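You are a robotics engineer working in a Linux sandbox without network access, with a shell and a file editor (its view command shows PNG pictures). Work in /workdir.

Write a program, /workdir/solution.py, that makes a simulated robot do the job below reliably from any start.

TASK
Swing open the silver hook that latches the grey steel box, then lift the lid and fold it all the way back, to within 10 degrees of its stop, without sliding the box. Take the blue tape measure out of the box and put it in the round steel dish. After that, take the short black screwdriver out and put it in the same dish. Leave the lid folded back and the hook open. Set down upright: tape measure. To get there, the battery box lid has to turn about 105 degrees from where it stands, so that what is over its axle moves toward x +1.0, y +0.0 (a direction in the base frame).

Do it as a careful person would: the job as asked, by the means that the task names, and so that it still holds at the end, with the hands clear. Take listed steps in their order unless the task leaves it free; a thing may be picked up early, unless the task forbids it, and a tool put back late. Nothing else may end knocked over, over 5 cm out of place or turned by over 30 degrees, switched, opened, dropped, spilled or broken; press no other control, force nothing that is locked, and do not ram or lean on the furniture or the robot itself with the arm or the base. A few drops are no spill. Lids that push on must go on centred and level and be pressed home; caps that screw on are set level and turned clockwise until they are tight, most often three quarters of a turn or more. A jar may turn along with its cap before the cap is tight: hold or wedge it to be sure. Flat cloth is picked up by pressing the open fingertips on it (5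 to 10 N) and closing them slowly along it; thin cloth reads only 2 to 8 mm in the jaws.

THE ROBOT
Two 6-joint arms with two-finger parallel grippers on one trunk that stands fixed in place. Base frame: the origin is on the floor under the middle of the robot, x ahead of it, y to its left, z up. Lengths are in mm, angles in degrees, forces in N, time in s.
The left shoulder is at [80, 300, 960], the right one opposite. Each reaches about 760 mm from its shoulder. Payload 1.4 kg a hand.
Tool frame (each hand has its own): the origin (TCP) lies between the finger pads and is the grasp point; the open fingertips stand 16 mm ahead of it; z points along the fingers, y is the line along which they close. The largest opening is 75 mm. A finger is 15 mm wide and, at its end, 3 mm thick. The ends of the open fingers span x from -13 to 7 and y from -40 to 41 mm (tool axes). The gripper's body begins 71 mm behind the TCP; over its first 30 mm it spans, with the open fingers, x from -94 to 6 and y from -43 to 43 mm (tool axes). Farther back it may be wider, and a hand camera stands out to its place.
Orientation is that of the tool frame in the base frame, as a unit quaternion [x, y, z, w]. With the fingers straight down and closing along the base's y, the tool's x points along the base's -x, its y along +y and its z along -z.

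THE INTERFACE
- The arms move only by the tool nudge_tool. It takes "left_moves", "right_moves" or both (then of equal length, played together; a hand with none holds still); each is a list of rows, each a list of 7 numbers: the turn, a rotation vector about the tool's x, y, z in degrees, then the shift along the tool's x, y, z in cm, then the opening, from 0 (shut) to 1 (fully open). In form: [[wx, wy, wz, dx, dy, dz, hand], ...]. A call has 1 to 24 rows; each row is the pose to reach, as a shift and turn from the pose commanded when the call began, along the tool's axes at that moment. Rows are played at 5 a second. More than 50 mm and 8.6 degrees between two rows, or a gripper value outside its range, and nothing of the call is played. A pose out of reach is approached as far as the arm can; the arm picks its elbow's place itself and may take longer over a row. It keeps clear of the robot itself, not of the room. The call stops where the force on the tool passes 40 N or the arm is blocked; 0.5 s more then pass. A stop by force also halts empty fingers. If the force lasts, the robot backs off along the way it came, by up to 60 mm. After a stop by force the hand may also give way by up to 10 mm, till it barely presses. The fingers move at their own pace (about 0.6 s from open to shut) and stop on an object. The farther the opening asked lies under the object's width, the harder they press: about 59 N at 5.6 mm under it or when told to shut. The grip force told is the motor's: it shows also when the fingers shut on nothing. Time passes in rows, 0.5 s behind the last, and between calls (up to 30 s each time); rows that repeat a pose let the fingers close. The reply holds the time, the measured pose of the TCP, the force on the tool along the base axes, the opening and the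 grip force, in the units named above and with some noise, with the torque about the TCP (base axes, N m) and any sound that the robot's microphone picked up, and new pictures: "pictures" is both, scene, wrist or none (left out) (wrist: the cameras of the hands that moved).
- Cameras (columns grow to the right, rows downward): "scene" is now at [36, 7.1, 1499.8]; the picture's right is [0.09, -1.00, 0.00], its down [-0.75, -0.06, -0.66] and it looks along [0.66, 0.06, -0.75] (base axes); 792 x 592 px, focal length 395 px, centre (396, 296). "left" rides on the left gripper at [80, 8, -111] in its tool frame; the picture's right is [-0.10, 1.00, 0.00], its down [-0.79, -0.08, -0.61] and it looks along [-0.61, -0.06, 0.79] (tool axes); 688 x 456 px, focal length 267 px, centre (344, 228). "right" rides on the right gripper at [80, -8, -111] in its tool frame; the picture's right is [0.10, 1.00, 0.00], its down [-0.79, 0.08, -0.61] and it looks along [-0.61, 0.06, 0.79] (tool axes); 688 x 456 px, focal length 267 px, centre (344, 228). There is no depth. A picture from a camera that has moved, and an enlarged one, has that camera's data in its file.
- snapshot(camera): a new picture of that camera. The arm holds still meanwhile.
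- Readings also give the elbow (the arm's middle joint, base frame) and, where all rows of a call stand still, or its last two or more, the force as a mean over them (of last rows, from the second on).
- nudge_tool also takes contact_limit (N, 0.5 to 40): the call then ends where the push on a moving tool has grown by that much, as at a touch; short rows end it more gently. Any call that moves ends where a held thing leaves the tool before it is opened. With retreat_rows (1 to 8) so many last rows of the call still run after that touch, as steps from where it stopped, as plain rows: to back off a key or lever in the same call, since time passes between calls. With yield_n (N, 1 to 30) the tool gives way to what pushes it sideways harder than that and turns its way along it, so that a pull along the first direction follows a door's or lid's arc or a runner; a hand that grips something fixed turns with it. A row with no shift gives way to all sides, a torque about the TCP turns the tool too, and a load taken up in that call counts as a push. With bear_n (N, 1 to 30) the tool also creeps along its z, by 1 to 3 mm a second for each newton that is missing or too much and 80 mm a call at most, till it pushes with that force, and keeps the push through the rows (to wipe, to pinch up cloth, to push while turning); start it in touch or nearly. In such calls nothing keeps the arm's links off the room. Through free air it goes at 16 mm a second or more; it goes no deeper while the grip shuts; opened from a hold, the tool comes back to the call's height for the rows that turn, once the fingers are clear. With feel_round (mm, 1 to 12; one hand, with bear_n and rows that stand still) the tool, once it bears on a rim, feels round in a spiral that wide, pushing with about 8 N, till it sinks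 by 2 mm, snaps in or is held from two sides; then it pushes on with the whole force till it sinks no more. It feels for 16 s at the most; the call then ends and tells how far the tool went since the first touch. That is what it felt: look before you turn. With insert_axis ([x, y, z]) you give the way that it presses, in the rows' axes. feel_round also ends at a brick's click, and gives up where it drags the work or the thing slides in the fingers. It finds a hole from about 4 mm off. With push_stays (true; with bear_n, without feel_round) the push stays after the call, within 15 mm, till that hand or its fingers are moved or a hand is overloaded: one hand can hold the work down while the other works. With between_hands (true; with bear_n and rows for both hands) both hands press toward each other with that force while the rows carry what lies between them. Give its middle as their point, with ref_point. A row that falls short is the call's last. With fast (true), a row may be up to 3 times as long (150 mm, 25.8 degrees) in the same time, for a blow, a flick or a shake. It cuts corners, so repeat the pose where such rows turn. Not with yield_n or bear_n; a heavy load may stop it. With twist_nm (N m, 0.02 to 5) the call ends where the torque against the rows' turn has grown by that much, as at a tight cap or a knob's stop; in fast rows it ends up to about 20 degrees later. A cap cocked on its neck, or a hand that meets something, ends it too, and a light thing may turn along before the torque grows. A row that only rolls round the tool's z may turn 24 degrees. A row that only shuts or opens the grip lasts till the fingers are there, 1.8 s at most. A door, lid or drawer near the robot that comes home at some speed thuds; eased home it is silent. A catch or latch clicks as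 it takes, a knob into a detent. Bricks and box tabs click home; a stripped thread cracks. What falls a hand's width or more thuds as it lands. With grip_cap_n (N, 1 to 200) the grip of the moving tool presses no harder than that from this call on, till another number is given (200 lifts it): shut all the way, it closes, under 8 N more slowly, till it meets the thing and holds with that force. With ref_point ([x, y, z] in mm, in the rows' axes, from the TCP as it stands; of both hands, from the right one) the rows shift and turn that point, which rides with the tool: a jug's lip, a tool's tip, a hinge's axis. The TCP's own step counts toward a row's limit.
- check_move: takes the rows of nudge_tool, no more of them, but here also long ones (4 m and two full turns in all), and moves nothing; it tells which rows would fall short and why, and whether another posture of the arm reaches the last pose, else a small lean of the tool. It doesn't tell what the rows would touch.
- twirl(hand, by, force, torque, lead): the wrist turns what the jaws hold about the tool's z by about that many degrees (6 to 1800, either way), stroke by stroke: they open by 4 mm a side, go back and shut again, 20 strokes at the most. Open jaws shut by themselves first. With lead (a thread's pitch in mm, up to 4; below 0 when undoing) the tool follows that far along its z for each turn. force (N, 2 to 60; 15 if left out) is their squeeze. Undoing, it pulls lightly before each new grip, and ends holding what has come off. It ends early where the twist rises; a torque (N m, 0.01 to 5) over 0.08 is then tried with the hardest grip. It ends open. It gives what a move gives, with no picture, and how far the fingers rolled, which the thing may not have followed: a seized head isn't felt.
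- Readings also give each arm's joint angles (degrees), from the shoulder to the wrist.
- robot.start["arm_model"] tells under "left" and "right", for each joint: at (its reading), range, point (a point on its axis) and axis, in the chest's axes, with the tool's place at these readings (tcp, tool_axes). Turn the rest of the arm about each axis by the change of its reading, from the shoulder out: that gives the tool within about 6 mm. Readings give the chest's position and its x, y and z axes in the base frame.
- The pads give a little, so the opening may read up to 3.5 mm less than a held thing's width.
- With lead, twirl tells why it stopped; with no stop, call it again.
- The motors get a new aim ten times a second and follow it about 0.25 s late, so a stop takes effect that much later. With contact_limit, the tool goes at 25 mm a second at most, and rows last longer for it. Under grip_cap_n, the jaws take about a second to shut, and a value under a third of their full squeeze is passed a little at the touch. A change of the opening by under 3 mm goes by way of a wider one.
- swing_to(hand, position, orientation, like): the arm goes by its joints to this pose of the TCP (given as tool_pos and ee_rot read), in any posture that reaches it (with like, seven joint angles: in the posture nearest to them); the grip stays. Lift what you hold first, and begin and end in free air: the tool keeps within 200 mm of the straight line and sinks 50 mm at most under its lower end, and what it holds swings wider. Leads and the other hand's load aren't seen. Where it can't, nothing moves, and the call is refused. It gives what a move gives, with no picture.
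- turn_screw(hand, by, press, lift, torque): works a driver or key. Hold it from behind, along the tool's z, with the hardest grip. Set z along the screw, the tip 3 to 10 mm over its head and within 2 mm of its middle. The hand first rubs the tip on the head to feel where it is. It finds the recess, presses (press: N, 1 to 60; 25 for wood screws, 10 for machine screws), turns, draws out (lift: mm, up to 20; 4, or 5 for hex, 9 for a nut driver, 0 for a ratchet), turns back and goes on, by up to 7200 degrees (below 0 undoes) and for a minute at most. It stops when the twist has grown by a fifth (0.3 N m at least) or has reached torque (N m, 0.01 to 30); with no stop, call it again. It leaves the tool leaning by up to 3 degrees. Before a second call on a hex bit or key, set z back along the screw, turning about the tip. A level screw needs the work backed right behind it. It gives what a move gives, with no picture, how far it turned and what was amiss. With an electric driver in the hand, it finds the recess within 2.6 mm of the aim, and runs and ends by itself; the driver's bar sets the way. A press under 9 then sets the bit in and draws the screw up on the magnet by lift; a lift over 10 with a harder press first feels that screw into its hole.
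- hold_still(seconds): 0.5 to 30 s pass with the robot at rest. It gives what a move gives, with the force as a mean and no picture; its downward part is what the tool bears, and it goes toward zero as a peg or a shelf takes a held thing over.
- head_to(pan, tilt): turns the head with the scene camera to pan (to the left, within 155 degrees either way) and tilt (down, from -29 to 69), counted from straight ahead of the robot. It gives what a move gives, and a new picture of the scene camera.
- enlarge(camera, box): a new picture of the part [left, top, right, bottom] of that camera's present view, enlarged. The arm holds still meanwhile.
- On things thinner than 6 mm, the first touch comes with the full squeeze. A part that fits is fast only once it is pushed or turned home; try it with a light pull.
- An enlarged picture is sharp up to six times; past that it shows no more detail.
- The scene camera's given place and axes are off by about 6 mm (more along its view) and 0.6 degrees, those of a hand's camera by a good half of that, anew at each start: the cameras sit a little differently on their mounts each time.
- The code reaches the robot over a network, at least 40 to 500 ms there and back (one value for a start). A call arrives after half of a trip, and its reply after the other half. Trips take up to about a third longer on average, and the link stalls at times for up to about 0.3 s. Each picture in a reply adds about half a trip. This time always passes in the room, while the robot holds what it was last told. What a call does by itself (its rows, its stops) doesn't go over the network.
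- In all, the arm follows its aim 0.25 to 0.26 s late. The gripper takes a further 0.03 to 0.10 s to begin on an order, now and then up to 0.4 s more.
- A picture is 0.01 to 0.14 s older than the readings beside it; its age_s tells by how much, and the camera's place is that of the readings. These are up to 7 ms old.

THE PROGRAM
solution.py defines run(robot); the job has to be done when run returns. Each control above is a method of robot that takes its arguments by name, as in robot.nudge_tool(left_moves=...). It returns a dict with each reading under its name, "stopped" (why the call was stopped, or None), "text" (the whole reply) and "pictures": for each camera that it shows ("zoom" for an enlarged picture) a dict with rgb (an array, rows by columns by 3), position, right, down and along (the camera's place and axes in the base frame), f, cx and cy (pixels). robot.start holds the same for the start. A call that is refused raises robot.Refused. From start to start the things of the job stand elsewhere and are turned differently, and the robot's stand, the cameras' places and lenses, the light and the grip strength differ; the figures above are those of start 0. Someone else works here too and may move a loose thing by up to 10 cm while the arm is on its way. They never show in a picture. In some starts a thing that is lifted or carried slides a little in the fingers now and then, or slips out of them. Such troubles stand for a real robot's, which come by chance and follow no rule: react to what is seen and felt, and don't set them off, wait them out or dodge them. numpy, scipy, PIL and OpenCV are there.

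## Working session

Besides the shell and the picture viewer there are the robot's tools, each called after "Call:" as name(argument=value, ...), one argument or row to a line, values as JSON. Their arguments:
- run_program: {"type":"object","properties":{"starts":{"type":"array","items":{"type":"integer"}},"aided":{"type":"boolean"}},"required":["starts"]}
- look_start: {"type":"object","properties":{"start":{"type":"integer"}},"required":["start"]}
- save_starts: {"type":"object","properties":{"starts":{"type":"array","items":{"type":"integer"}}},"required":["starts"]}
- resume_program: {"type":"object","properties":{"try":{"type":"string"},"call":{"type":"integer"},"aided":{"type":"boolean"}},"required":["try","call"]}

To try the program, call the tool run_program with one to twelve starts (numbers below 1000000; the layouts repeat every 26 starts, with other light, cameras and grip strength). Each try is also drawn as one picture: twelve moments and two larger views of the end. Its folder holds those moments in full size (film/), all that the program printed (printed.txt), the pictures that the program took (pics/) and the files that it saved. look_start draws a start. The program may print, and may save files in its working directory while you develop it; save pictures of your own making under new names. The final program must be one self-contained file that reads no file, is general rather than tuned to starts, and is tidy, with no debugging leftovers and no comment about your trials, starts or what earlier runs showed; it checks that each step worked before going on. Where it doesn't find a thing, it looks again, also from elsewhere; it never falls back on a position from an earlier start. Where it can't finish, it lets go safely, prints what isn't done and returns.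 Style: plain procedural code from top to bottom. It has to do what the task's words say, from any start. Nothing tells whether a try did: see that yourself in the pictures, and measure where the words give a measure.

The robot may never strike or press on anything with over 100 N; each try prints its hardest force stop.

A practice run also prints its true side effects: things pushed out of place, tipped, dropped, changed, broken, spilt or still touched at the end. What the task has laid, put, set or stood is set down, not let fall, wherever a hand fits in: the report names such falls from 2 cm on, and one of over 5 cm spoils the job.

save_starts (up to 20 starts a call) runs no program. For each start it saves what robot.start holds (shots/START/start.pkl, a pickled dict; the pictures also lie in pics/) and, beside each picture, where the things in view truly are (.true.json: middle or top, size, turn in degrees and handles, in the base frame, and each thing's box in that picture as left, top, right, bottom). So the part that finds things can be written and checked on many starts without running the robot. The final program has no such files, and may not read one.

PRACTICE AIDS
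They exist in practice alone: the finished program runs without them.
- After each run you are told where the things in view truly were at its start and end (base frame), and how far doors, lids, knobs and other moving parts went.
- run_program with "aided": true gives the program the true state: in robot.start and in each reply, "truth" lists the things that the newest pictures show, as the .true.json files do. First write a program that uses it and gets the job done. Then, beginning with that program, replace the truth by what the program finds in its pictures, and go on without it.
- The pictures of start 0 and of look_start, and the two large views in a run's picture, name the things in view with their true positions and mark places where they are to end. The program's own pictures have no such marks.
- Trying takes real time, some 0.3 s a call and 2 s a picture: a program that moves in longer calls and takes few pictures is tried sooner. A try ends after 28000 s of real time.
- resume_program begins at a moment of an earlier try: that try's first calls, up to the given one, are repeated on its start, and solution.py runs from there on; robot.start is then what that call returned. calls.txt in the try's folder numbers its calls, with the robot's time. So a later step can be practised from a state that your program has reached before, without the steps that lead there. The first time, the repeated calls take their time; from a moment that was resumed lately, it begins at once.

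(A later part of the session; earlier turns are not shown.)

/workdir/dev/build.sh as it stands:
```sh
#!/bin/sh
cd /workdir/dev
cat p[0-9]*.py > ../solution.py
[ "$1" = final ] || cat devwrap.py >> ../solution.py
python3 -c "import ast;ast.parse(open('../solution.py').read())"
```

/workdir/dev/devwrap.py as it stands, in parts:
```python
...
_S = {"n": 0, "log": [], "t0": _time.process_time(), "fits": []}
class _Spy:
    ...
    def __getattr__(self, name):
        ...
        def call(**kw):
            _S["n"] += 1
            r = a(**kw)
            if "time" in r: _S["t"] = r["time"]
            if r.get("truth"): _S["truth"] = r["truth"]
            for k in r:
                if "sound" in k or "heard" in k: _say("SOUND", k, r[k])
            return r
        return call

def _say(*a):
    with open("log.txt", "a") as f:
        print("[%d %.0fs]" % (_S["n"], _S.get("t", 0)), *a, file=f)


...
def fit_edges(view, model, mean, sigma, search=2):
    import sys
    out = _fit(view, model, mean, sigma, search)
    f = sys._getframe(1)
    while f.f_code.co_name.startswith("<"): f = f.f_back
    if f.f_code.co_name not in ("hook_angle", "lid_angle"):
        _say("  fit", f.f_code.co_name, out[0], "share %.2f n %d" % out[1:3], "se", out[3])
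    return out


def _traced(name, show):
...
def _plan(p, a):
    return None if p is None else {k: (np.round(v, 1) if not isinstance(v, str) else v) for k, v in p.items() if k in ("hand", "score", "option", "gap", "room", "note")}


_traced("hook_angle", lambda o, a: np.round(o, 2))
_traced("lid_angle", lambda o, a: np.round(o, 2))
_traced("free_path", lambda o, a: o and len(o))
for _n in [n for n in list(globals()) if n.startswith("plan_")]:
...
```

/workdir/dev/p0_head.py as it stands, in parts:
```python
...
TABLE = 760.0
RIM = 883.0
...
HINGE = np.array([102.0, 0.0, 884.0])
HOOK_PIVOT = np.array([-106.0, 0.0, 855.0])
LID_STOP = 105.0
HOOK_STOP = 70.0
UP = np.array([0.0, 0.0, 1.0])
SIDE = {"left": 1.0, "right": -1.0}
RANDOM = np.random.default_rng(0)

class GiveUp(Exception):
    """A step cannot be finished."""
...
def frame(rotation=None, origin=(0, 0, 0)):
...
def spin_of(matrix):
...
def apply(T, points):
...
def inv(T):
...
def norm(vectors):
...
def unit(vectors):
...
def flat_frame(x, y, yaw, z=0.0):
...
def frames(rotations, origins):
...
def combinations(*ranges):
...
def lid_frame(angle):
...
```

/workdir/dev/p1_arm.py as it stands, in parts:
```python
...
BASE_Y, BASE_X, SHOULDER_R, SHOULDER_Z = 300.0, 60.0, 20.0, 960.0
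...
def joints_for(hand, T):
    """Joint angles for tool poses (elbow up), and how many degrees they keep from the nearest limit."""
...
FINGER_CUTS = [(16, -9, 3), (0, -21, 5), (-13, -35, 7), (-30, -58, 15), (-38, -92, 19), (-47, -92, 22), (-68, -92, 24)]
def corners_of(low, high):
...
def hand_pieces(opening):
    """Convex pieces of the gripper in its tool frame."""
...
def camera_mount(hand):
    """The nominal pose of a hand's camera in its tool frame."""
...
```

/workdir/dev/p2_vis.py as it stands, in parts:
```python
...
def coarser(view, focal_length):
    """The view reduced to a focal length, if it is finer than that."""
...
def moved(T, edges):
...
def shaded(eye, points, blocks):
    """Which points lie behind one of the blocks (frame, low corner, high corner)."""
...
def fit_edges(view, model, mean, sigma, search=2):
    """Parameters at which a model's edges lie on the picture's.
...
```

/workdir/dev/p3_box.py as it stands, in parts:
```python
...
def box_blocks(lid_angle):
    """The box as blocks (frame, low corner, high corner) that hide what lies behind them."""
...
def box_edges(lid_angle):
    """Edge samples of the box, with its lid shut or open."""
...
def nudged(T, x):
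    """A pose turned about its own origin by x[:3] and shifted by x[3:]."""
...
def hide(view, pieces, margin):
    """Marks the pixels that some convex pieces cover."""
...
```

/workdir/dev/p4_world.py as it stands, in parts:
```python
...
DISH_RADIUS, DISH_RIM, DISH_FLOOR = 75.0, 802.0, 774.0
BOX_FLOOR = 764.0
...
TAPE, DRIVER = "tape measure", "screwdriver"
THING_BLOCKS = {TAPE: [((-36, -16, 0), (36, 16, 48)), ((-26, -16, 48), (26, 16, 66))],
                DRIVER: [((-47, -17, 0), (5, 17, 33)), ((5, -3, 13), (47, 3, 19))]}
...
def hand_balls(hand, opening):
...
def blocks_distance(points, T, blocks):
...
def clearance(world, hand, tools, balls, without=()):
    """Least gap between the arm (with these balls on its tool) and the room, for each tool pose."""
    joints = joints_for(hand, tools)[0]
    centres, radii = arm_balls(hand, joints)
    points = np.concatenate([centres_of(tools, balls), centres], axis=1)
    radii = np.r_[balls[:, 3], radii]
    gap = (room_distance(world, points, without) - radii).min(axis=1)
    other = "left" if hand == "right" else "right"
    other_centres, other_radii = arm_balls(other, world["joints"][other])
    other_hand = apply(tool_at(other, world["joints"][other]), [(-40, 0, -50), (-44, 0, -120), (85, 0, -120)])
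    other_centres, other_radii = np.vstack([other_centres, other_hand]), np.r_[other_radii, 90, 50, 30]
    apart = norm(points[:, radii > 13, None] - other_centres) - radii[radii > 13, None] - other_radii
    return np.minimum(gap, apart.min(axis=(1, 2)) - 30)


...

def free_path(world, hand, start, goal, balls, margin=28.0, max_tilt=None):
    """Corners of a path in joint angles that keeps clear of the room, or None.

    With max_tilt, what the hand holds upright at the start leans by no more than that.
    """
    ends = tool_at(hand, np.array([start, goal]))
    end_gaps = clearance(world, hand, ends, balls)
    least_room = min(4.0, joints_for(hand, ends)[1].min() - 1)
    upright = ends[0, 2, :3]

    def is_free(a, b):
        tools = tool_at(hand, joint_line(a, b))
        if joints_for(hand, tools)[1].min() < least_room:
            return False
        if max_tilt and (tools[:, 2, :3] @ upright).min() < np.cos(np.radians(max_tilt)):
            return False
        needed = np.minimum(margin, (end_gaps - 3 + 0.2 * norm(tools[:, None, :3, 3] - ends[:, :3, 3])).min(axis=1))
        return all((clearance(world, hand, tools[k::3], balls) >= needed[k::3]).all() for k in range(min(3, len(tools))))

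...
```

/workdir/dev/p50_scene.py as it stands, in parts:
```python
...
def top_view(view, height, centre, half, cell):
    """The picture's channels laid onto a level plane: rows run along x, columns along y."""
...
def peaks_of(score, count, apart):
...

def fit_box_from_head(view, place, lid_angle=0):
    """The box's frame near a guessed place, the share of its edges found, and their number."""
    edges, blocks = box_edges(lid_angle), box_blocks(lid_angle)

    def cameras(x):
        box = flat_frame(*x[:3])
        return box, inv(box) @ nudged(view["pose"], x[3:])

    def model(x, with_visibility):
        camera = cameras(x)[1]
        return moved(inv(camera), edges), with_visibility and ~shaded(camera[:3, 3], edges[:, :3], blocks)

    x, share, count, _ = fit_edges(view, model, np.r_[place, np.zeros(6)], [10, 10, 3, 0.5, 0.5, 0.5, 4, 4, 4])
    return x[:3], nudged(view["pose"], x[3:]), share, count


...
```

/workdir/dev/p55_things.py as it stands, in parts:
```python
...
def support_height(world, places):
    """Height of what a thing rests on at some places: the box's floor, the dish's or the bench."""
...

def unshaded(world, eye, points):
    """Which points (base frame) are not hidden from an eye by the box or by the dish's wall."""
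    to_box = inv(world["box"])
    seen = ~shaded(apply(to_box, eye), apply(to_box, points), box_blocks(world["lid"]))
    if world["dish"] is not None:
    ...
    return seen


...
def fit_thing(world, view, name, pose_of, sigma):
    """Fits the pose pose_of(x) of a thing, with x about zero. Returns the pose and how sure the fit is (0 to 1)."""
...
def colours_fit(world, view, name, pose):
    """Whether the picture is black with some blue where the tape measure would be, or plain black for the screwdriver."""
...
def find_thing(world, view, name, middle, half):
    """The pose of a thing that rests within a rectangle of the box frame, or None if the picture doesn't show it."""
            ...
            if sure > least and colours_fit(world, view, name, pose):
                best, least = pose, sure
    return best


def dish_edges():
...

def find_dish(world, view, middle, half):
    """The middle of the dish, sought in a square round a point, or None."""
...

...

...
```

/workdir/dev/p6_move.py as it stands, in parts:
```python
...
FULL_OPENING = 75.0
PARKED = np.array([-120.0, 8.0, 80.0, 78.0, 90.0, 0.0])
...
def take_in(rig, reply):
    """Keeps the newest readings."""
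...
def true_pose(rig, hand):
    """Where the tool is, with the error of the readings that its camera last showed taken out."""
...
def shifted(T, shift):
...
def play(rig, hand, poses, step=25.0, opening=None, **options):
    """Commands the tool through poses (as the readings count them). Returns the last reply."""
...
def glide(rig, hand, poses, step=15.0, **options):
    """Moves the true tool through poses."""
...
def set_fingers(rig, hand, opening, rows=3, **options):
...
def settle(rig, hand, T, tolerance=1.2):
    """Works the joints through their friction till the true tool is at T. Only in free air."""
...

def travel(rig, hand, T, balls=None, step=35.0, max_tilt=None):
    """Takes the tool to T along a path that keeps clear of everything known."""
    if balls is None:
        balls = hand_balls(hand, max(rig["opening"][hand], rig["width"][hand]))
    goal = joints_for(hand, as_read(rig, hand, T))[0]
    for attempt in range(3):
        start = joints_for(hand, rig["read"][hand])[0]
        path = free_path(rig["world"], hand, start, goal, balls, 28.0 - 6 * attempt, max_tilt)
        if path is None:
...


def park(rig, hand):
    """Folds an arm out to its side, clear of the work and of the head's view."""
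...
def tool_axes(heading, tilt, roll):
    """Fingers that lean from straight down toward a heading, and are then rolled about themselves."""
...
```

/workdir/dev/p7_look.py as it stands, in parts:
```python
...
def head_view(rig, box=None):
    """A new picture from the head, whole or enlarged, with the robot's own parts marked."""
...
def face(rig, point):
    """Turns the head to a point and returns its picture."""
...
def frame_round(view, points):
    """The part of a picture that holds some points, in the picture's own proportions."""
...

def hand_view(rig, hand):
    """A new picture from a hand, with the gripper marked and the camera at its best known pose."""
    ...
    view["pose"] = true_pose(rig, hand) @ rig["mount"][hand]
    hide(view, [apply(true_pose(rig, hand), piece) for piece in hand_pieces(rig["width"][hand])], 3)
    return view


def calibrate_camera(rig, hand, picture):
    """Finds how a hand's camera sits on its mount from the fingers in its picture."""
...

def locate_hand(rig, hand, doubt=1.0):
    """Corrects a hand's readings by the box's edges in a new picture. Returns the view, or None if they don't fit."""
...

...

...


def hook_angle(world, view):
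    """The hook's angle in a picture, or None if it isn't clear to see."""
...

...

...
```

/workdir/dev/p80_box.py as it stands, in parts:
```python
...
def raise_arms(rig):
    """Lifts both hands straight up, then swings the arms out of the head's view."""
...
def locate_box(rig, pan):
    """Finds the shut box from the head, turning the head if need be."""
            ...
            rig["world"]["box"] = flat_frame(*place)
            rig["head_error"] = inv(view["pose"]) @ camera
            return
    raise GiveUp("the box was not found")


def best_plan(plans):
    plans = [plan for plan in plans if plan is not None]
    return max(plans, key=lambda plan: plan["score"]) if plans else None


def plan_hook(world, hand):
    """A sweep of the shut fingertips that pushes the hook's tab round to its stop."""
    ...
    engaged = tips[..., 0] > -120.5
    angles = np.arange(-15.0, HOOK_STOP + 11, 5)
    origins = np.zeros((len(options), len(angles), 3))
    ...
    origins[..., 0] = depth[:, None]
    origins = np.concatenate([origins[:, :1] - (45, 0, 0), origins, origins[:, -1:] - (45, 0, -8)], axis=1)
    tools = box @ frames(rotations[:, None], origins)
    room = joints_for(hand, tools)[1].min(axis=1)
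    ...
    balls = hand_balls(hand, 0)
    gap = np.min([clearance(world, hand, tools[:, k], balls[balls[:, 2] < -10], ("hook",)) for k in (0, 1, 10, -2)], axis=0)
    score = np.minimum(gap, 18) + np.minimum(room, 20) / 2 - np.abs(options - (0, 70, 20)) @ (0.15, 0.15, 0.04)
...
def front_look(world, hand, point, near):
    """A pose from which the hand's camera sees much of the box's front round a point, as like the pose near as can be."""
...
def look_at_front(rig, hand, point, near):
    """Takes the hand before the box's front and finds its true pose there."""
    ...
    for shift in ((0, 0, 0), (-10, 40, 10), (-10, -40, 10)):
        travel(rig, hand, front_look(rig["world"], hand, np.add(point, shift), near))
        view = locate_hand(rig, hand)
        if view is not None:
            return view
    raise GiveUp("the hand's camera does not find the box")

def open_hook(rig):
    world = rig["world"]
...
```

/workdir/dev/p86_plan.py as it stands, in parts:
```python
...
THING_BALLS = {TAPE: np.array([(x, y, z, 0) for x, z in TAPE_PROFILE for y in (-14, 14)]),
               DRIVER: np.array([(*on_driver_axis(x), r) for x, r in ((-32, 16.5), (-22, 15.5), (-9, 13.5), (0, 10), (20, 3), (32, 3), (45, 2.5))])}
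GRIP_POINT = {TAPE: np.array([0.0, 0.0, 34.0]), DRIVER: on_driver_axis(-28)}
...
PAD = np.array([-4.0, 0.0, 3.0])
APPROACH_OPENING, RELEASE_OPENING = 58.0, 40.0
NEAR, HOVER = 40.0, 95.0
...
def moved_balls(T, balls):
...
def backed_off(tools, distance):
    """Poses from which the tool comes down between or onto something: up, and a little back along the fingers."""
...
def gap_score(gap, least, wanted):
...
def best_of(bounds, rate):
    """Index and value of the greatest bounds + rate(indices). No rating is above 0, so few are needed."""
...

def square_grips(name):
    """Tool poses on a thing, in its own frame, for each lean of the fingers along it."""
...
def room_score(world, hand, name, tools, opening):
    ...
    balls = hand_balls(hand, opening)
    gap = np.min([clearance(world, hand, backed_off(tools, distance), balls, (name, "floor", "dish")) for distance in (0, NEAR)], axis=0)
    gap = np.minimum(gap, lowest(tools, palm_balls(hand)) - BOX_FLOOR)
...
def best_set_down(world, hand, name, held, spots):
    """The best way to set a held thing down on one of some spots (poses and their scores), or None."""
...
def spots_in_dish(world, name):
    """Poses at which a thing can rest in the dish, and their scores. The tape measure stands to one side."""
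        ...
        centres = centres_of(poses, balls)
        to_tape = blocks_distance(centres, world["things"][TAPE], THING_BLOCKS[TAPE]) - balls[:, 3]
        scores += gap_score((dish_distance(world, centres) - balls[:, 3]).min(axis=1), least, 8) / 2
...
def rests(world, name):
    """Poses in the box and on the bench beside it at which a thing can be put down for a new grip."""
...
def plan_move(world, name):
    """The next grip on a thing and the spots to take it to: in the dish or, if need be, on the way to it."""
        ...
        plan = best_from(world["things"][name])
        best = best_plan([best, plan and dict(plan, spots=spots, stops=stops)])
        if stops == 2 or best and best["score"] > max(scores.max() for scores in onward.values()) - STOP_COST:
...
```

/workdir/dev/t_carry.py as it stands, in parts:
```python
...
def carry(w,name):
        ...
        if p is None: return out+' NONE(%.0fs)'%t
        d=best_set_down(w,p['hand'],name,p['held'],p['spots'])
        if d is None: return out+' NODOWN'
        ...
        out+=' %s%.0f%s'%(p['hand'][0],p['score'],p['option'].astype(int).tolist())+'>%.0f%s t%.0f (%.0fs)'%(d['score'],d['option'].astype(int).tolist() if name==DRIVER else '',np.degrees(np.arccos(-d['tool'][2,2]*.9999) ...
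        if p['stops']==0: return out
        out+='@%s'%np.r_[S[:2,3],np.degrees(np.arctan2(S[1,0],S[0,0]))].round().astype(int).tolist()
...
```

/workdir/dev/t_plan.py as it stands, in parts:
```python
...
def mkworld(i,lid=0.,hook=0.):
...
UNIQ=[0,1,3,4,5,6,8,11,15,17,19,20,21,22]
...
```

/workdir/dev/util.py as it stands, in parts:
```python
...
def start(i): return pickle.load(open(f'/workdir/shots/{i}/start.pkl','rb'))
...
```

View /workdir/pics/m1.png

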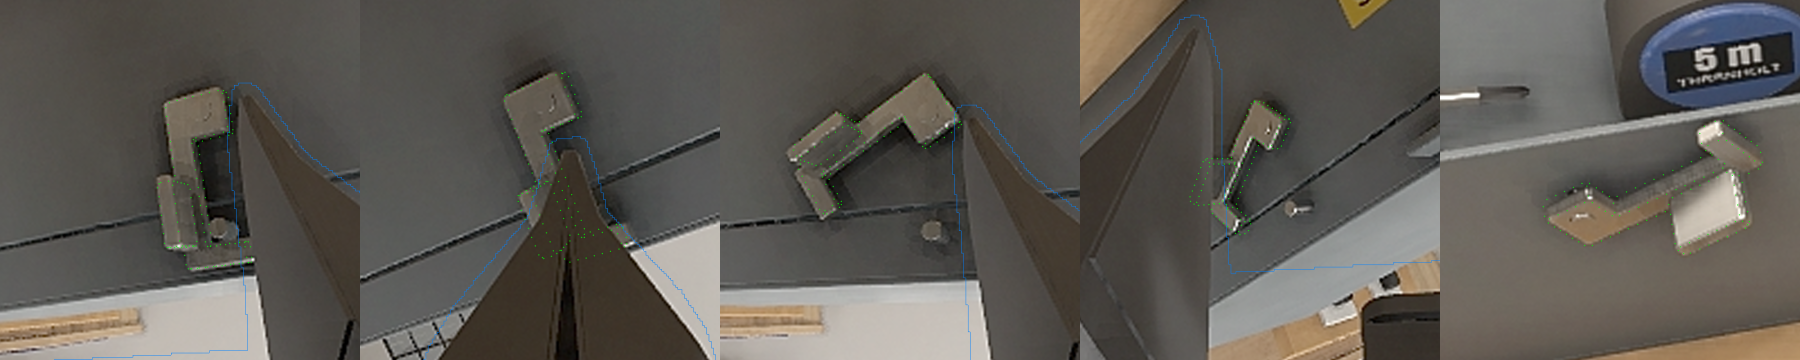

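```bash
cd /workdir/dev; python3 - <<'E'
s=open('p80_box.py').read()
i=s.index('def open_hook')
s=s[:i]+'''def come_up_to(rig, hand, pose):
    """Brings the shut fingertips to a pose at the box's front, checking their place by the camera on the way."""
    back = -rig["world"]["box"][:3, 0]
    set_fingers(rig, hand, 0)
    travel(rig, hand, shifted(pose, 45 * back))
    glide(rig, hand, [shifted(pose, 24 * back)])
    locate_hand(rig, hand, hand_view(rig, hand), 0.5)
    settle(rig, hand, shifted(pose, 24 * back))
    glide(rig, hand, [pose], 8)
    settle(rig, hand, pose)


def open_hook(rig):
    world = rig["world"]
    plan = best_plan([plan_hook(world, hand) for hand in SIDE])
    if plan is None:
        raise GiveUp("the hook is out of reach")
    hand, poses = plan["hand"], plan["poses"]
    look_at_front(rig, hand, (-124, -10, 880), poses[0])
    for attempt in range(4):
        come_up_to(rig, hand, poses[0])
        glide(rig, hand, poses[1:-4], 8)
        lag = np.zeros(3)
        for pose in poses[-4:]:
            lag = np.clip(lag + 0.7 * (pose[:3, 3] - true_pose(rig, hand)[:3, 3]), -12, 12)
            glide(rig, hand, [shifted(pose, lag)], 8)
        glide(rig, hand, [poses[-7], shifted(poses[-7], -45 * world["box"][:3, 0])], 10)
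        angle = hook_angle(world, look_at_front(rig, hand, (-124, -20, 875), poses[0]))
        if angle is None:
            park(rig, hand)
            angle = hook_angle(world, view_of_box(rig))
        world["hook"] = np.clip(angle or 0.0, 0, HOOK_STOP)
        if world["hook"] > HOOK_STOP - 5 - 4 * attempt:
            return
    raise GiveUp("the hook does not stay open")


def lid_poses(world, options, angles):
    """Poses at which the shut fingertips lie under the lid's lip, for each option and each angle of the lid."""
    share = np.clip(angles / LID_TIPPED, 0, 1)
    heading, tilt = (options[:, k:k + 1] + (options[:, k + 3:k + 4] - options[:, k:k + 1]) * share for k in (0, 1))
    axes = tool_axes(heading, tilt, options[:, 2:3])
    lids = np.array([lid_frame(angle) for angle in angles])
    on_lid = lids[:, :3, :3].transpose(0, 2, 1) @ axes
    ends = np.array([(x, side * thick, z) for z, far, thick in FINGER_CUTS[:2] for x in (far, 7) for side in (1, -1)], float)
    u, z = on_lid[..., 0, :] @ ends.T, on_lid[..., 2, :] @ ends.T
    origins = np.stack([-106.5 - u[..., :4].max(axis=-1), 95 - 16 * on_lid[..., 1, 2], 899 - z.max(axis=-1)], axis=-1)
    return world["box"] @ lids @ frames(on_lid, origins)


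def plan_lid(world, hand):
    """An arc of the shut fingertips that lifts the lid by its lip and takes it past its balance."""
    options = combinations(range(-60, 61, 10), range(55, 96, 10), (-110, -90, -70, -50, 50, 70, 90, 110), range(-60, 61, 15), range(65, 111, 15))
    options = options[joints_for(hand, lid_poses(world, options, np.zeros(1)))[1][:, 0] > 3]
    angles = np.linspace(0, LID_TIPPED, 6)
    tools = lid_poses(world, options, angles)
    room = joints_for(hand, tools)[1].min(axis=1)
    slope = np.degrees(np.arccos(np.abs(tools[:, 0, 2, 1]).clip(0, 1)))
    bounds = np.where(room > 3, 0.6 * (np.minimum(room, 15) - 15), -np.inf) - 0.008 * slope ** 2
    bounds -= np.abs(options[:, [0, 3, 4]] - (0, 0, 95)) @ (0.1, 0.04, 0.04)
    balls = hand_balls(hand, 0)

    def rate(batch):
        gaps = [clearance(dict(world, lid=angle), hand, tools[batch, k], balls[balls[:, 2] < -25]) for k, angle in enumerate(angles)]
        return gap_score(np.min(gaps, axis=0), 3, 14)

    best, score = best_of(bounds, rate)
    return None if best is None else {"hand": hand, "score": score, "option": options[best]}


def lid_is_back(rig):
    """Looks whether the lid is at its stop or shut, and where the box now stands."""
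    world, view = rig["world"], view_of_box(rig)
    place = np.r_[world["box"][:2, 3], spin_of(world["box"][:3, :3])[2]]
    fits = {angle: fit_box_from_head(view, place, angle, 0.3) for angle in (0.0, LID_STOP)}
    world["lid"] = max(fits, key=lambda angle: fits[angle][2])
    place, camera, share, _ = fits[world["lid"]]
    if share < 0.65:
        raise GiveUp("the box no longer looks as it should")
    world["box"] = flat_frame(*place)
    rig["head_error"] = rig["head_error"] @ inv(view["pose"]) @ camera
    return world["lid"] == LID_STOP


def open_lid(rig):
    world = rig["world"]
    plan = best_plan([plan_lid(dict(world, joints={hand: PARKED for hand in SIDE}), hand) for hand in SIDE])
    if plan is None:
        raise GiveUp("the lid is out of reach")
    hand = plan["hand"]
    park(rig, OTHER[hand])
    for attempt in range(3):
        poses = lid_poses(world, plan["option"][None], np.linspace(0, LID_TIPPED, 37))[0]
        look_at_front(rig, hand, (-124, 95, 890), poses[0])
        come_up_to(rig, hand, shifted(poses[0], -6 * UP))
        outward = 0.0
        for part in np.array_split(poses, 7):
            spokes = unit(np.cross(np.cross(world["box"][:3, 1], part[:, :3, 3] - apply(world["box"], HINGE)), world["box"][:3, 1]))
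            if glide(rig, hand, [shifted(pose, outward * spoke) for pose, spoke in zip(part, spokes)], 11)["stopped"]:
                break
            outward = np.clip(outward + 0.8 * (part[-1, :3, 3] - true_pose(rig, hand)[:3, 3]) @ spokes[-1], -8, 8)
        glide(rig, hand, [true_pose(rig, hand) @ frame(None, (0, 0, -30))])
        world["lid"] = LID_STOP
        park(rig, hand)
        if lid_is_back(rig):
            return
    raise GiveUp("the lid does not open")
'''
s=s.replace('''        travel(rig, hand, front_look(rig["world"], hand, np.add(point, shift), near))
        view = locate_hand(rig, hand)
        if view is not None:
            return view''','''        travel(rig, hand, front_look(rig["world"], hand, np.add(point, shift), near))
        view = hand_view(rig, hand)
        if locate_hand(rig, hand, view):
            return view''')
s=s.replace('''def best_plan(plans):
    plans = [plan for plan in plans if plan is not None]
    return max(plans, key=lambda plan: plan["score"]) if plans else None


''','')
s=s.replace('''    angles = np.arange(-15.0, HOOK_STOP + 11, 5)''','''    angles = np.arange(-15.0, HOOK_STOP + 6, 5)''')
s=s.replace('''    origins = np.concatenate([origins[:, :1] - (45, 0, 0), origins, origins[:, -1:] - (45, 0, -8)], axis=1)
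''','').replace("for k in (0, 1, 10, -2)]","for k in (0, 9, -1)]")
s=s.replace('''            rig["head_error"] = inv(view["pose"]) @ camera
            return
    raise GiveUp("the box was not found")
''','''            rig["head_error"] = inv(view["pose"]) @ camera
            return
    raise GiveUp("the box was not found")


def view_of_box(rig):
    return view_of(rig, (-135, -215, TABLE), (180, 215, 1000))
''')
open('p80_box.py','w').write(s)

s=open('p50_scene.py').read()
s=s.replace("def fit_box_from_head(view, place, lid_angle=0):","def fit_box_from_head(view, place, lid_angle=0, camera_doubt=1.0):")
s=s.replace("[10, 10, 3, 0.5, 0.5, 0.5, 4, 4, 4])","np.r_[10, 10, 3, camera_doubt * np.repeat([0.5, 4], 3)])")
open('p50_scene.py','w').write(s)

s=open('p0_head.py').read()
s=s.replace('LID_STOP = 105.0\n','LID_STOP = 105.0\nLID_TIPPED = 90.0\n').replace('RANDOM =','OTHER = {"left": "right", "right": "left"}\nRANDOM =')
open('p0_head.py','w').write(s)
s=open('p4_world.py').read()
s=s.replace('other = "left" if hand == "right" else "right"','other = OTHER[hand]')
open('p4_world.py','w').write(s)

s=open('p7_look.py').read()
i=s.index('def locate_hand');j=s.index('def hook_angle')
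s=s[:i]+'''def locate_hand(rig, hand, view, doubt=1.0):
    """Corrects a hand's readings, and the pose of its view, by the box's edges. Tells whether they were found."""
    world = rig["world"]
    edges, blocks = box_edges(world["lid"]), box_blocks(world["lid"])
    read, mount, to_box = rig["read"][hand], rig["mount"][hand], inv(world["box"])

    def model(x, with_visibility):
        camera = to_box @ nudged(read, x) @ mount
        return moved(inv(camera), edges), with_visibility and ~shaded(camera[:3, 3], edges[:, :3], blocks)

    for widen in (1.0, 1.0, 1.6):
        x, share, count, errors = fit_edges(view, model, rig["bias"][hand], np.repeat([3.0, 7.0], 3) * doubt * widen)
        if share > 0.72 and count > 40:
            rig["bias"][hand] = x
            view["pose"] = true_pose(rig, hand) @ mount
            return errors[:3].max() < 1
    return False


def locate_dish(rig, hand, view, box_seen):
    """Finds the dish in a hand's view. Where the box isn't seen, the dish also corrects the hand's lean and height."""
    world, edges = rig["world"], dish_edges()
    doubt = np.array([2.5, 2.5, 0.1, 0.1, 0.1, 6]) * (0.25 if box_seen else 1)

    def model(x, with_visibility):
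        camera = nudged(rig["read"][hand], x[2:]) @ rig["mount"][hand]
        placed = moved(frame(None, (*x[:2], 0)), edges)
        return moved(inv(camera), placed), with_visibility and unshaded(dict(world, dish=x[:2]), camera[:3, 3], placed[:, :3])

    for guess in [world["dish"]] + dish_guesses(view, world["dish"], 130):
        x, share, count, _ = fit_edges(view, model, np.r_[guess, rig["bias"][hand]], np.r_[6, 6, doubt])
        if share > 0.7 and count > 35:
            world["dish"], rig["bias"][hand] = x[:2], x[2:]
            view["pose"] = true_pose(rig, hand) @ rig["mount"][hand]
            return True
    return False


def see_again(world, view, name):
    """The pose of a thing at or near the place where it was, or None."""
    last = world["things"][name]
    pose, sure = fit_thing(world, view, name, lambda d: nudged(last, np.r_[0, 0, d[0], d[1:]]), [6, 4, 4, 1])
    if sure > 0.72 and colours_fit(world, view, name, pose):
        return resting(world, pose)
    return find_thing(world, view, name, apply(inv(world["box"]), last[:3, 3])[:2], (120, 120))


'''+s[j:]
s=s.replace('''def hand_view(rig, hand):''','''def view_of(rig, low, high):
    """Turns the head to a block of the box frame and returns an enlarged picture of it."""
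    corners = apply(rig["world"]["box"], corners_of(low, high))
    return head_view(rig, frame_round(face(rig, corners.mean(axis=0)), corners))


def hand_view(rig, hand):''')
s=s.replace('''    hide(view, [apply(true_pose(rig, hand), piece) for piece in hand_pieces(rig["width"][hand])], 3)
''','''    hide(view, [apply(true_pose(rig, hand), piece) for piece in hand_pieces(rig["width"][hand])], 3)
    if rig["held"][hand]:
        name, held = rig["held"][hand]
        hide(view, [apply(true_pose(rig, hand) @ held, corners_of(*block)) for block in THING_BLOCKS[name]], 4)
''')
open('p7_look.py','w').write(s)

s=open('p55_things.py').read()
i=s.index('def find_dish');
s=s[:i]+'''def dish_guesses(view, middle, half):
    """Places at which a ring as wide as the dish's rim shows, in a square round a point."""
    cell = 3.0
    x, y, light, warm, seen = top_view(view, DISH_RIM, middle, half + DISH_RADIUS, cell)
    offsets = np.stack(np.meshgrid(*[np.arange(-27, 28) * cell] * 2, indexing="ij"), axis=-1)
    ring = np.abs(norm(offsets) - DISH_RADIUS) < 1.3 * cell
    slopes = np.array([[cv2.Sobel(cv2.GaussianBlur(channel, (0, 0), 1.0), cv2.CV_32F, dy, dx, ksize=3) for dx, dy in ((1, 0), (0, 1))] for channel in (light, warm)])
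    doubled = ((slopes[:, 0] + 1j * slopes[:, 1]) ** 2).sum(axis=0)
    doubled *= seen / (np.abs(doubled) + 0.05)
    kernel = ring * np.exp(2j * np.arctan2(offsets[..., 1], offsets[..., 0])) / ring.sum()
    score = cv2.filter2D(doubled.real.astype(np.float32), -1, kernel.real) + cv2.filter2D(doubled.imag.astype(np.float32), -1, kernel.imag)
    return [np.array([x[i, j], y[i, j]]) for i, j in peaks_of(score, 3, 15)]


def find_dish(world, view, middle, half):
    """The middle of the dish, sought in a square round a point, or None."""
    edges, eye, best, least = dish_edges(), view["pose"][:3, 3], None, 0.7

    def model(place, with_visibility):
        placed = moved(frame(None, place), edges)
        return moved(inv(view["pose"]), placed), with_visibility and unshaded(dict(world, dish=place[:2]), eye, placed[:, :3])

    for guess in dish_guesses(view, middle, half):
        place, share, count, _ = fit_edges(coarser(view, norm(eye - (*guess, TABLE))), model, (*guess, 0), (4, 4, 2))
        if share > least and count > 35:
            best, least = place[:2], share
    return best
'''
s=s.replace('''def unshaded(''','''def resting(world, pose):
    return frame(pose[:3, :3], (*pose[:2, 3], support_height(world, pose[:2, 3])))


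def unshaded(''').replace("best, least = pose, sure","best, least = resting(world, pose), sure")
open('p55_things.py','w').write(s)

s=open('p6_move.py').read()
s=s.replace('''def travel(rig, hand, T, balls=None, step=35.0, max_tilt=None):
    """Takes the tool to T along a path that keeps clear of everything known."""
    if balls is None:
        balls = hand_balls(hand, max(rig["opening"][hand], rig["width"][hand]))
''','''def travel(rig, hand, T, step=35.0):
    """Takes the tool to T along a path on which the arm and its load keep clear of everything known."""
    balls = hand_balls(hand, max(rig["opening"][hand], rig["width"][hand]))
    if rig["held"][hand]:
        name, held = rig["held"][hand]
        balls = np.vstack([balls, moved_balls(held, THING_BALLS[name])])
''').replace("28.0 - 6 * attempt, max_tilt)","28.0 - 6 * attempt)")
open('p6_move.py','w').write(s)
s=open('p4_world.py').read()
s=s.replace('''def free_path(world, hand, start, goal, balls, margin=28.0, max_tilt=None):
    """Corners of a path in joint angles that keeps clear of the room, or None.

    With max_tilt, what the hand holds upright at the start leans by no more than that.
    """''','''def free_path(world, hand, start, goal, balls, margin):
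    """Corners of a path in joint angles that keeps clear of the room, or None."""''')
s=s.replace('''    upright = ends[0, 2, :3]
''','').replace('''        if max_tilt and (tools[:, 2, :3] @ upright).min() < np.cos(np.radians(max_tilt)):
            return False
''','')
open('p4_world.py','w').write(s)
s=open('p86_plan.py').read()
s=s.replace("def square_grips",'''def best_plan(plans):
    return max(filter(None, plans), key=lambda plan: plan["score"], default=None)


def square_grips''').replace("for distance in (0, NEAR)], axis=0)","for distance in (0, NEAR, HOVER)], axis=0)").replace("58.0, 40.0","58.0, 43.0")
s=s.replace('''        best = best_plan([best, plan and dict(plan, spots=spots, stops=stops)])''','''        best = best_plan([best, plan and dict(plan, rests=spots if stops else None)])''')
s=s.replace('''        to_tape = blocks_distance(centres, world["things"][TAPE], THING_BLOCKS[TAPE]) - balls[:, 3]''','''        to_tape = blocks_distance(centres, world["things"][TAPE], THING_BLOCKS[TAPE]) - balls[:, 3]''')
open('p86_plan.py','w').write(s)
s=open('t_carry.py').read()
s=s.replace("p['spots'])","p['rests'] or spots_in_dish(w,name))").replace("p['stops']==0","p['rests'] is None")
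open('t_carry.py','w').write(s)
E
cat > p88_carry.py <<'E'


# ---------------------------------------------------------------- moving the things

def locate_dish_from_head(rig):
    world = rig["world"]
    for u, v in ((0, -300), (0, 300), (0, -700), (400, 0), (0, 700)):
        point = apply(world["box"], (u, v, DISH_RIM))
        place = find_dish(world, face(rig, point), point, 400)
        if place is not None:
            middle = apply(inv(world["box"]), (*place, DISH_RIM))
            closer = find_dish(world, view_of(rig, middle - (130, 130, 40), middle + (130, 130, 0)), place, 40)
            world["dish"] = place if closer is None else closer
            return
    raise GiveUp("the dish was not found")


def survey_pose(world, hand, point):
    """A pose from which the hand's camera looks steeply down on a point of the box frame."""
    options = combinations(range(-180, 180, 20), range(-10, 51, 15), range(-90, 91, 45), (0, 60, 120))
    axes = tool_axes(*options[:, :3].T)
    target = apply(world["box"], point)
    toward_arm = unit((BASE_X - target[0], SIDE[hand] * BASE_Y - target[1], 0))
    tools = frames(axes, target + 190 * UP + options[:, 3:] * toward_arm)
    cameras = tools @ camera_mount(hand)
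    ways = unit(target - cameras[:, :3, 3])
    local = np.einsum("nji,nj->ni", cameras[:, :3, :3], ways)
    aside = np.maximum(np.abs(local[:, 0] / local[:, 2]), np.abs(local[:, 1] / local[:, 2] + 0.45))
    usable = (joints_for(hand, tools)[1] > 5) & (local[:, 2] > 0)
    balls = hand_balls(hand, FULL_OPENING)
    best, score = best_of(np.where(usable, -40 * aside ** 2 - 100 * (1 + ways[:, 2]), -np.inf),
                          lambda batch: gap_score(clearance(world, hand, tools[batch], balls), 20, 40))
    return None if best is None else {"hand": hand, "tool": tools[best], "score": score}


def look_for(rig, names):
    """Finds things anew: from the head in the box, in the dish and on the bench, and then from a hand."""
    world = rig["world"]
    for hand in SIDE:
        park(rig, hand)
    for name in names:
        world["things"].pop(name, None)

    def all_found(view, middle, half):
        for name in names:
            pose = None if name in world["things"] else find_thing(world, view, name, middle, half)
            if pose is not None:
                world["things"][name] = pose
        return all(name in world["things"] for name in names)

    dish = apply(inv(world["box"]), (*world["dish"], 0))[:2]
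    for middle, half in (((0, 0), (95, 190)), (dish, (140, 140)), ((-15, -350), (145, 170)), ((-130, 0), (30, 220))):
        if all_found(view_of(rig, (*np.subtract(middle, half) - 25, TABLE), (*np.add(middle, half) + 25, RIM)), middle, half):
            return
    for middle in ((-20, -60), (-20, 80), (-20, -140), (-20, 150), (-20, -300)):
        plan = best_plan([survey_pose(world, hand, (*middle, BOX_FLOOR)) for hand in SIDE])
        if plan:
            park(rig, OTHER[plan["hand"]])
            set_fingers(rig, plan["hand"], FULL_OPENING, 1)
            travel(rig, plan["hand"], plan["tool"])
            view = hand_view(rig, plan["hand"])
            locate_hand(rig, plan["hand"], view)
            if all_found(view, middle, (115, 140)):
                return
    raise GiveUp("the " + " and the ".join(name for name in names if name not in world["things"]) + " could not be found")


def in_dish(world, name):
    return norm(apply(world["things"][name], GRIP_POINT[name])[:2] - world["dish"]) < 56


def lookout_over(world, hand, tool):
    """A pose well above a grip or set-down, from which the hand's camera checks it."""
    poses = backed_off(tool, np.array([[150.0], [130.0], [110.0], [HOVER]]))
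    return poses[np.argmax((joints_for(hand, poses)[1] > 4) | (np.arange(4) == 3))]


def is_holding(rig, hand):
    return 22 < rig["width"][hand] < 44


def pick_up(rig, name, plan):
    """Tells whether the thing is in the hand. Where it has been moved, its new pose is noted."""
    world, hand = rig["world"], plan["hand"]
    planned = world["things"][name]
    park(rig, OTHER[hand])
    set_fingers(rig, hand, APPROACH_OPENING, 1)
    travel(rig, hand, lookout_over(world, hand, plan["tool"]))
    for last_look in (False, True):
        view = hand_view(rig, hand)
        locate_hand(rig, hand, view, 0.5 if last_look else 1.0)
        pose = see_again(world, view, name)
        if pose is None:
            del world["things"][name]
            return False
        if name == TAPE and pose[:3, 0] @ planned[:3, 0] < 0:
            pose = pose @ flat_frame(0, 0, 180)
        world["things"][name] = pose
        change = inv(planned) @ pose
        if norm(change[:2, 3]) > 9 or norm(spin_of(change[:3, :3])) > 12:
            return False
        tool = shifted(plan["tool"], apply(pose, GRIP_POINT[name]) - apply(planned, GRIP_POINT[name]))
        if not last_look:
            travel(rig, hand, backed_off(tool, NEAR), 20)
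        settle(rig, hand, backed_off(tool, NEAR), 2.0)
    glide(rig, hand, [backed_off(tool, 9)], 10)
    if norm(true_pose(rig, hand)[:3, 3] - backed_off(tool, 9)[:3, 3]) < 14:
        settle(rig, hand, tool)
        set_fingers(rig, hand, 0, 2)
    if is_holding(rig, hand):
        rig["held"][hand] = name, plan["held"]
        glide(rig, hand, [backed_off(tool, 20)], 6)
    del world["things"][name]
    if is_holding(rig, hand):
        glide(rig, hand, [backed_off(tool, HOVER)], 15)
    if is_holding(rig, hand):
        return True
    let_go(rig, hand, APPROACH_OPENING)
    return False


def let_go(rig, hand, opening):
    """Opens the fingers and draws the hand straight away."""
    rig["held"][hand] = None
    set_fingers(rig, hand, opening, 3)
    pose = true_pose(rig, hand)
    glide(rig, hand, [backed_off(pose, NEAR)], 7)
    glide(rig, hand, [backed_off(pose, HOVER)], 20)


def lower_to_rest(rig, hand, tool):
    """Lowers the load in small steps until it is borne. Tells whether that was at about the planned height."""
    glide(rig, hand, [backed_off(tool, 16)], 8)
    if true_pose(rig, hand)[2, 3] > tool[2, 3] + 26 or not is_holding(rig, hand):
        return False
    settle(rig, hand, shifted(tool, 12 * UP), 1.5)
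    heights = [true_pose(rig, hand)[2, 3]]
    for _ in range(12):
        play(rig, hand, [shifted(rig["command"][hand], -3.5 * UP)])
        heights.append(true_pose(rig, hand)[2, 3])
        if len(heights) > 3 and heights[-3] - heights[-1] < 2.2:
            break
    play(rig, hand, [shifted(rig["command"][hand], 4 * UP)])
    return True


def set_down(rig, name, plan):
    """Takes a held thing to the dish or to its rest, and notes where it has come to lie if the hand sees that."""
    world, hand = rig["world"], plan["hand"]
    for attempt in range(5):
        way = best_set_down(world, hand, name, plan["held"], plan["rests"] or spots_in_dish(world, name))
        if way is None:
            spots = rests(world, name)
            plan = dict(plan, rests=(spots, np.zeros(len(spots))))
            continue
        anchor = world["dish"]
        travel(rig, hand, lookout_over(world, hand, way["tool"]), 25)
        if not is_holding(rig, hand):
            break
        for last_look in (False, True):
            view = hand_view(rig, hand)
            box_seen = locate_hand(rig, hand, view, 0.5 if last_look else 1.0)
            if not locate_dish(rig, hand, view, box_seen) and not last_look and not plan["rests"]:
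                locate_dish_from_head(rig)
            shift = np.r_[world["dish"] - anchor, 0] * (plan["rests"] is None)
            if name == DRIVER and not plan["rests"]:
                pose = see_again(world, view, TAPE)
                world["things"][TAPE] = shifted(world["things"][TAPE], shift) if pose is None else pose
            if norm(shift) > 12:
                break
            tool = shifted(way["tool"], shift)
            if not last_look:
                travel(rig, hand, backed_off(tool, NEAR), 15)
            settle(rig, hand, backed_off(tool, NEAR), 2.0)
        else:
            if lower_to_rest(rig, hand, tool):
                world["things"][name] = shifted(way["spot"], shift)
                let_go(rig, hand, RELEASE_OPENING)
                set_fingers(rig, hand, FULL_OPENING, 2)
                pose = see_again(world, hand_view(rig, hand), name)
                if pose is None:
                    del world["things"][name]
                else:
                    world["things"][name] = pose
                return
        glide(rig, hand, [backed_off(true_pose(rig, hand), NEAR)])
        if not is_holding(rig, hand):
            break
    if is_holding(rig, hand):
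        raise GiveUp(f"the {name} cannot be set down")
    rig["held"][hand] = None


def move_to_dish(rig, name):
    world = rig["world"]
    for attempt in range(10):
        if name not in world["things"]:
            look_for(rig, [name])
        if in_dish(world, name):
            return
        plan = plan_move(dict(world, joints={hand: PARKED for hand in SIDE}), name)
        if plan is None:
            raise GiveUp(f"the {name} cannot be taken to the dish")
        if pick_up(rig, name, plan):
            set_down(rig, name, plan)
    raise GiveUp(f"the {name} is not in the dish")
E
cat > p9_run.py <<'E'


def run(robot):
    world = {"box": None, "lid": 0.0, "hook": 0.0, "dish": None, "things": {}, "joints": {}}
    rig = {"robot": robot, "world": world, "read": {}, "width": {}, "force": {}, "head_error": np.eye(4),
           "opening": {hand: FULL_OPENING for hand in SIDE}, "held": {hand: None for hand in SIDE},
           "bias": {hand: np.zeros(6) for hand in SIDE},
           "mount": {hand: camera_mount(hand) for hand in SIDE}, "mount_share": {hand: 0.0 for hand in SIDE}}
    take_in(rig, robot.start)
    rig["command"] = dict(rig["read"])
    for hand in SIDE:
        calibrate_camera(rig, hand, robot.start["pictures"][hand])
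    raise_arms(rig)
    locate_box(rig, robot.start["head pan, tilt"][0])
    locate_dish_from_head(rig)
    open_hook(rig)
    open_lid(rig)
    look_for(rig, [TAPE, DRIVER])
    move_to_dish(rig, TAPE)
    move_to_dish(rig, DRIVER)
    look_for(rig, [TAPE, DRIVER])
    print("in dish", [in_dish(world, name) for name in (TAPE, DRIVER)])
E
cat > t_lid.py <<'E'
from t_plan import *
for i in UNIQ:
    w=mkworld(i,0.,70.);t=time.time()
    print(i,[(p['hand'],round(p['score']),p['option'].tolist()) for p in [plan_lid(w,h) for h in SIDE] if p],'%.1f'%(time.time()-t), [(p['hand'],round(p['score'])) for m in ((-20,-60),(-20,80)) for p in [best_plan([survey_pose(w,h,(*m,764)) for h in SIDE])] if p])
E
python3 t_lid.py
```

```text
0 [('left', -3, [-10.0, 75.0, -90.0, 0.0, 95.0])] 0.5 [('left', -8), ('left', -7)]
1 [('left', -2, [0.0, 75.0, 90.0, 0.0, 95.0]), ('right', -4, [10.0, 75.0, -90.0, 15.0, 95.0])] 0.5 [('right', -8), ('left', -7)]
3 [('left', -2, [10.0, 85.0, 90.0, 0.0, 95.0]), ('right', -3, [0.0, 85.0, 90.0, 15.0, 95.0])] 0.6 [('left', -11), ('left', -10)]
4 [('left', -1, [0.0, 85.0, -90.0, 15.0, 95.0]), ('right', -10, [50.0, 85.0, -90.0, 60.0, 80.0])] 0.5 [('right', -8), ('left', -12)]
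5 [('left', -4, [-20.0, 75.0, -90.0, 0.0, 95.0]), ('right', -2, [0.0, 75.0, -90.0, 0.0, 95.0])] 0.5 [('right', -7), ('right', -7)]
6 [('left', -16, [-30.0, 65.0, 90.0, -15.0, 65.0]), ('right', -7, [20.0, 65.0, 90.0, 0.0, 95.0])] 0.6 [('right', -7), ('left', -7)]
8 [('left', -12, [-50.0, 65.0, 90.0, -45.0, 95.0]), ('right', -2, [0.0, 75.0, 90.0, 0.0, 95.0])] 0.5 [('right', -10), ('left', -7)]
11 [('left', -2, [0.0, 75.0, 90.0, 0.0, 95.0]), ('right', -8, [50.0, 85.0, -90.0, 30.0, 95.0])] 0.5 [('right', -7), ('left', -11)]
15 [('left', -1, [0.0, 85.0, -90.0, 30.0, 95.0]), ('right', -6, [50.0, 95.0, -90.0, 30.0, 95.0])] 0.6 [('right', -7), ('left', -13)]
17 [('left', -2, [0.0, 75.0, 90.0, 0.0, 95.0])] 0.6 [('left', -12), ('left', -8)]
19 [('left', 0, [0.0, 85.0, -90.0, 0.0, 95.0]), ('right', -1, [0.0, 85.0, -90.0, 0.0, 95.0])] 0.5 [('right', -8), ('right', -8)]
20 [('right', -19, [60.0, 65.0, -90.0, 60.0, 65.0])] 0.2 [('right', -7), ('right', -8)]
21 [('left', -10, [-30.0, 65.0, 90.0, -45.0, 95.0])] 0.6 [('left', -7), ('left', -7)]
22 [('left', -1, [-10.0, 85.0, -90.0, 0.0, 95.0]), ('right', -7, [50.0, 85.0, -90.0, 30.0, 95.0])] 0.8 [('right', -7), ('right', -8)]
```

```bash
cd /workdir/dev; python3 - <<'E'
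s=open('devwrap.py').read()
s=s.replace('''            if r.get("truth"): _S["truth"] = r["truth"]
            for k in r:
                if "sound" in k or "heard" in k: _say("SOUND", k, r[k])
''','''            if r.get("truth") and r.get("pictures"):
                _S["truth"] = r["truth"]
                _truth(r["truth"])
            for line in r.get("text", "").split("\\n"):
                if not line.startswith(("left_", "right_", "time", "chest", "head pan")) and any(w in line.lower() for w in ("sound", "thud", "click", "hear", "micro", "left the", "slid", "stop")): _say("TEXT", line[:200])
''')
s=s.replace('''def _say(''','''def _pose(B, P):
    if P is None: return None
    S = inv(B) @ P
    return np.r_[S[:3, 3], np.degrees(np.arctan2(S[1, 0], S[0, 0]))]


def _truth(T):
    T = {t["name"]: t for t in T}
    if "battery box hook" in T:
        h = T["battery box hook"]; a = np.array(h["axis"]); p = np.array(h["pivot"]) + 106 * a
        _S["B"] = flat_frame(p[0], p[1], np.degrees(np.arctan2(a[1], a[0])))
    if "B" not in _S: return
    out = {}
    for n, t in T.items():
        if n in ("tape measure", "stubby screwdriver", "steel parts dish"):
            out[n[:4]] = "%s tilt %s" % (_pose(_S["B"], flat_frame(t["centre"][0], t["centre"][1], t["yaw"], t["foot_top_z"][0])).round().astype(int).tolist(), t["tilt"])
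        elif "battery box" in n and "now" in t: out[n[-4:]] = t["now"]
    out["box"] = _pose(np.eye(4), _S["B"]).round()[[0, 1, 3]].tolist()
    new = {k: v for k, v in out.items() if _S.setdefault("last", {}).get(k) != v}
    _S["last"].update(out)
    if new: _say("    TRUTH", new)


def _say(''')
s=s.replace('''("hook_angle", "lid_angle"):''','''("hook_angle", "fit_thing", "fit_box_from_head", "find_dish"):''')
s=s.replace('''_traced("hook_angle", lambda o, a: np.round(o, 2))
_traced("lid_angle", lambda o, a: np.round(o, 2))
''','''_traced("hook_angle", lambda o, a: o)
_traced("fit_box_from_head", lambda o, a: (o[0], round(o[2], 2), o[3], a[2:]))
_traced("find_thing", lambda o, a: (a[2], _pose(a[0]["box"], o)))
_traced("see_again", lambda o, a: (a[2], _pose(a[0]["box"], o)))
_traced("fit_thing", lambda o, a: (a[2][:4], _pose(a[0]["box"], o[0]), round(o[1], 2)))
_traced("find_dish", lambda o, a: o is not None and apply(inv(a[0]["box"]), (*o, 0)))
_traced("locate_dish", lambda o, a: (o, apply(inv(a[0]["world"]["box"]), (*a[0]["world"]["dish"], 0))))
_traced("lower_to_rest", lambda o, a: (o, "planned", _pose(a[0]["world"]["box"], a[2])))
_traced("pick_up", lambda o, a: (o, a[1]))
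''')
s=s.replace('''"gap", "room", "note")}''','''"gap", "room", "note")} | {"rest": p.get("rests") is not None}''')
s=s.replace('''{k: (np.round(v, 1) if not isinstance(v, str) else v)''','''{k: (np.round(v, 1).tolist() if not isinstance(v, str) else v)''')
s=s.replace('''def run(robot):
    try:''','''_bsd = best_set_down


def best_set_down(*a):
    import sys
    o = _bsd(*a)
    if sys._getframe(1).f_code.co_name == "set_down":
        _say("  best_set_down", _plan(o, a), o and _pose(a[0]["box"], o["spot"]))
    return o


def run(robot):
    try:''')
open('devwrap.py','w').write(s)
E
./build.sh; git add -A . >/dev/null; git commit -qm wip
```

```text
bash: git: command not found
bash: git: command not found
```

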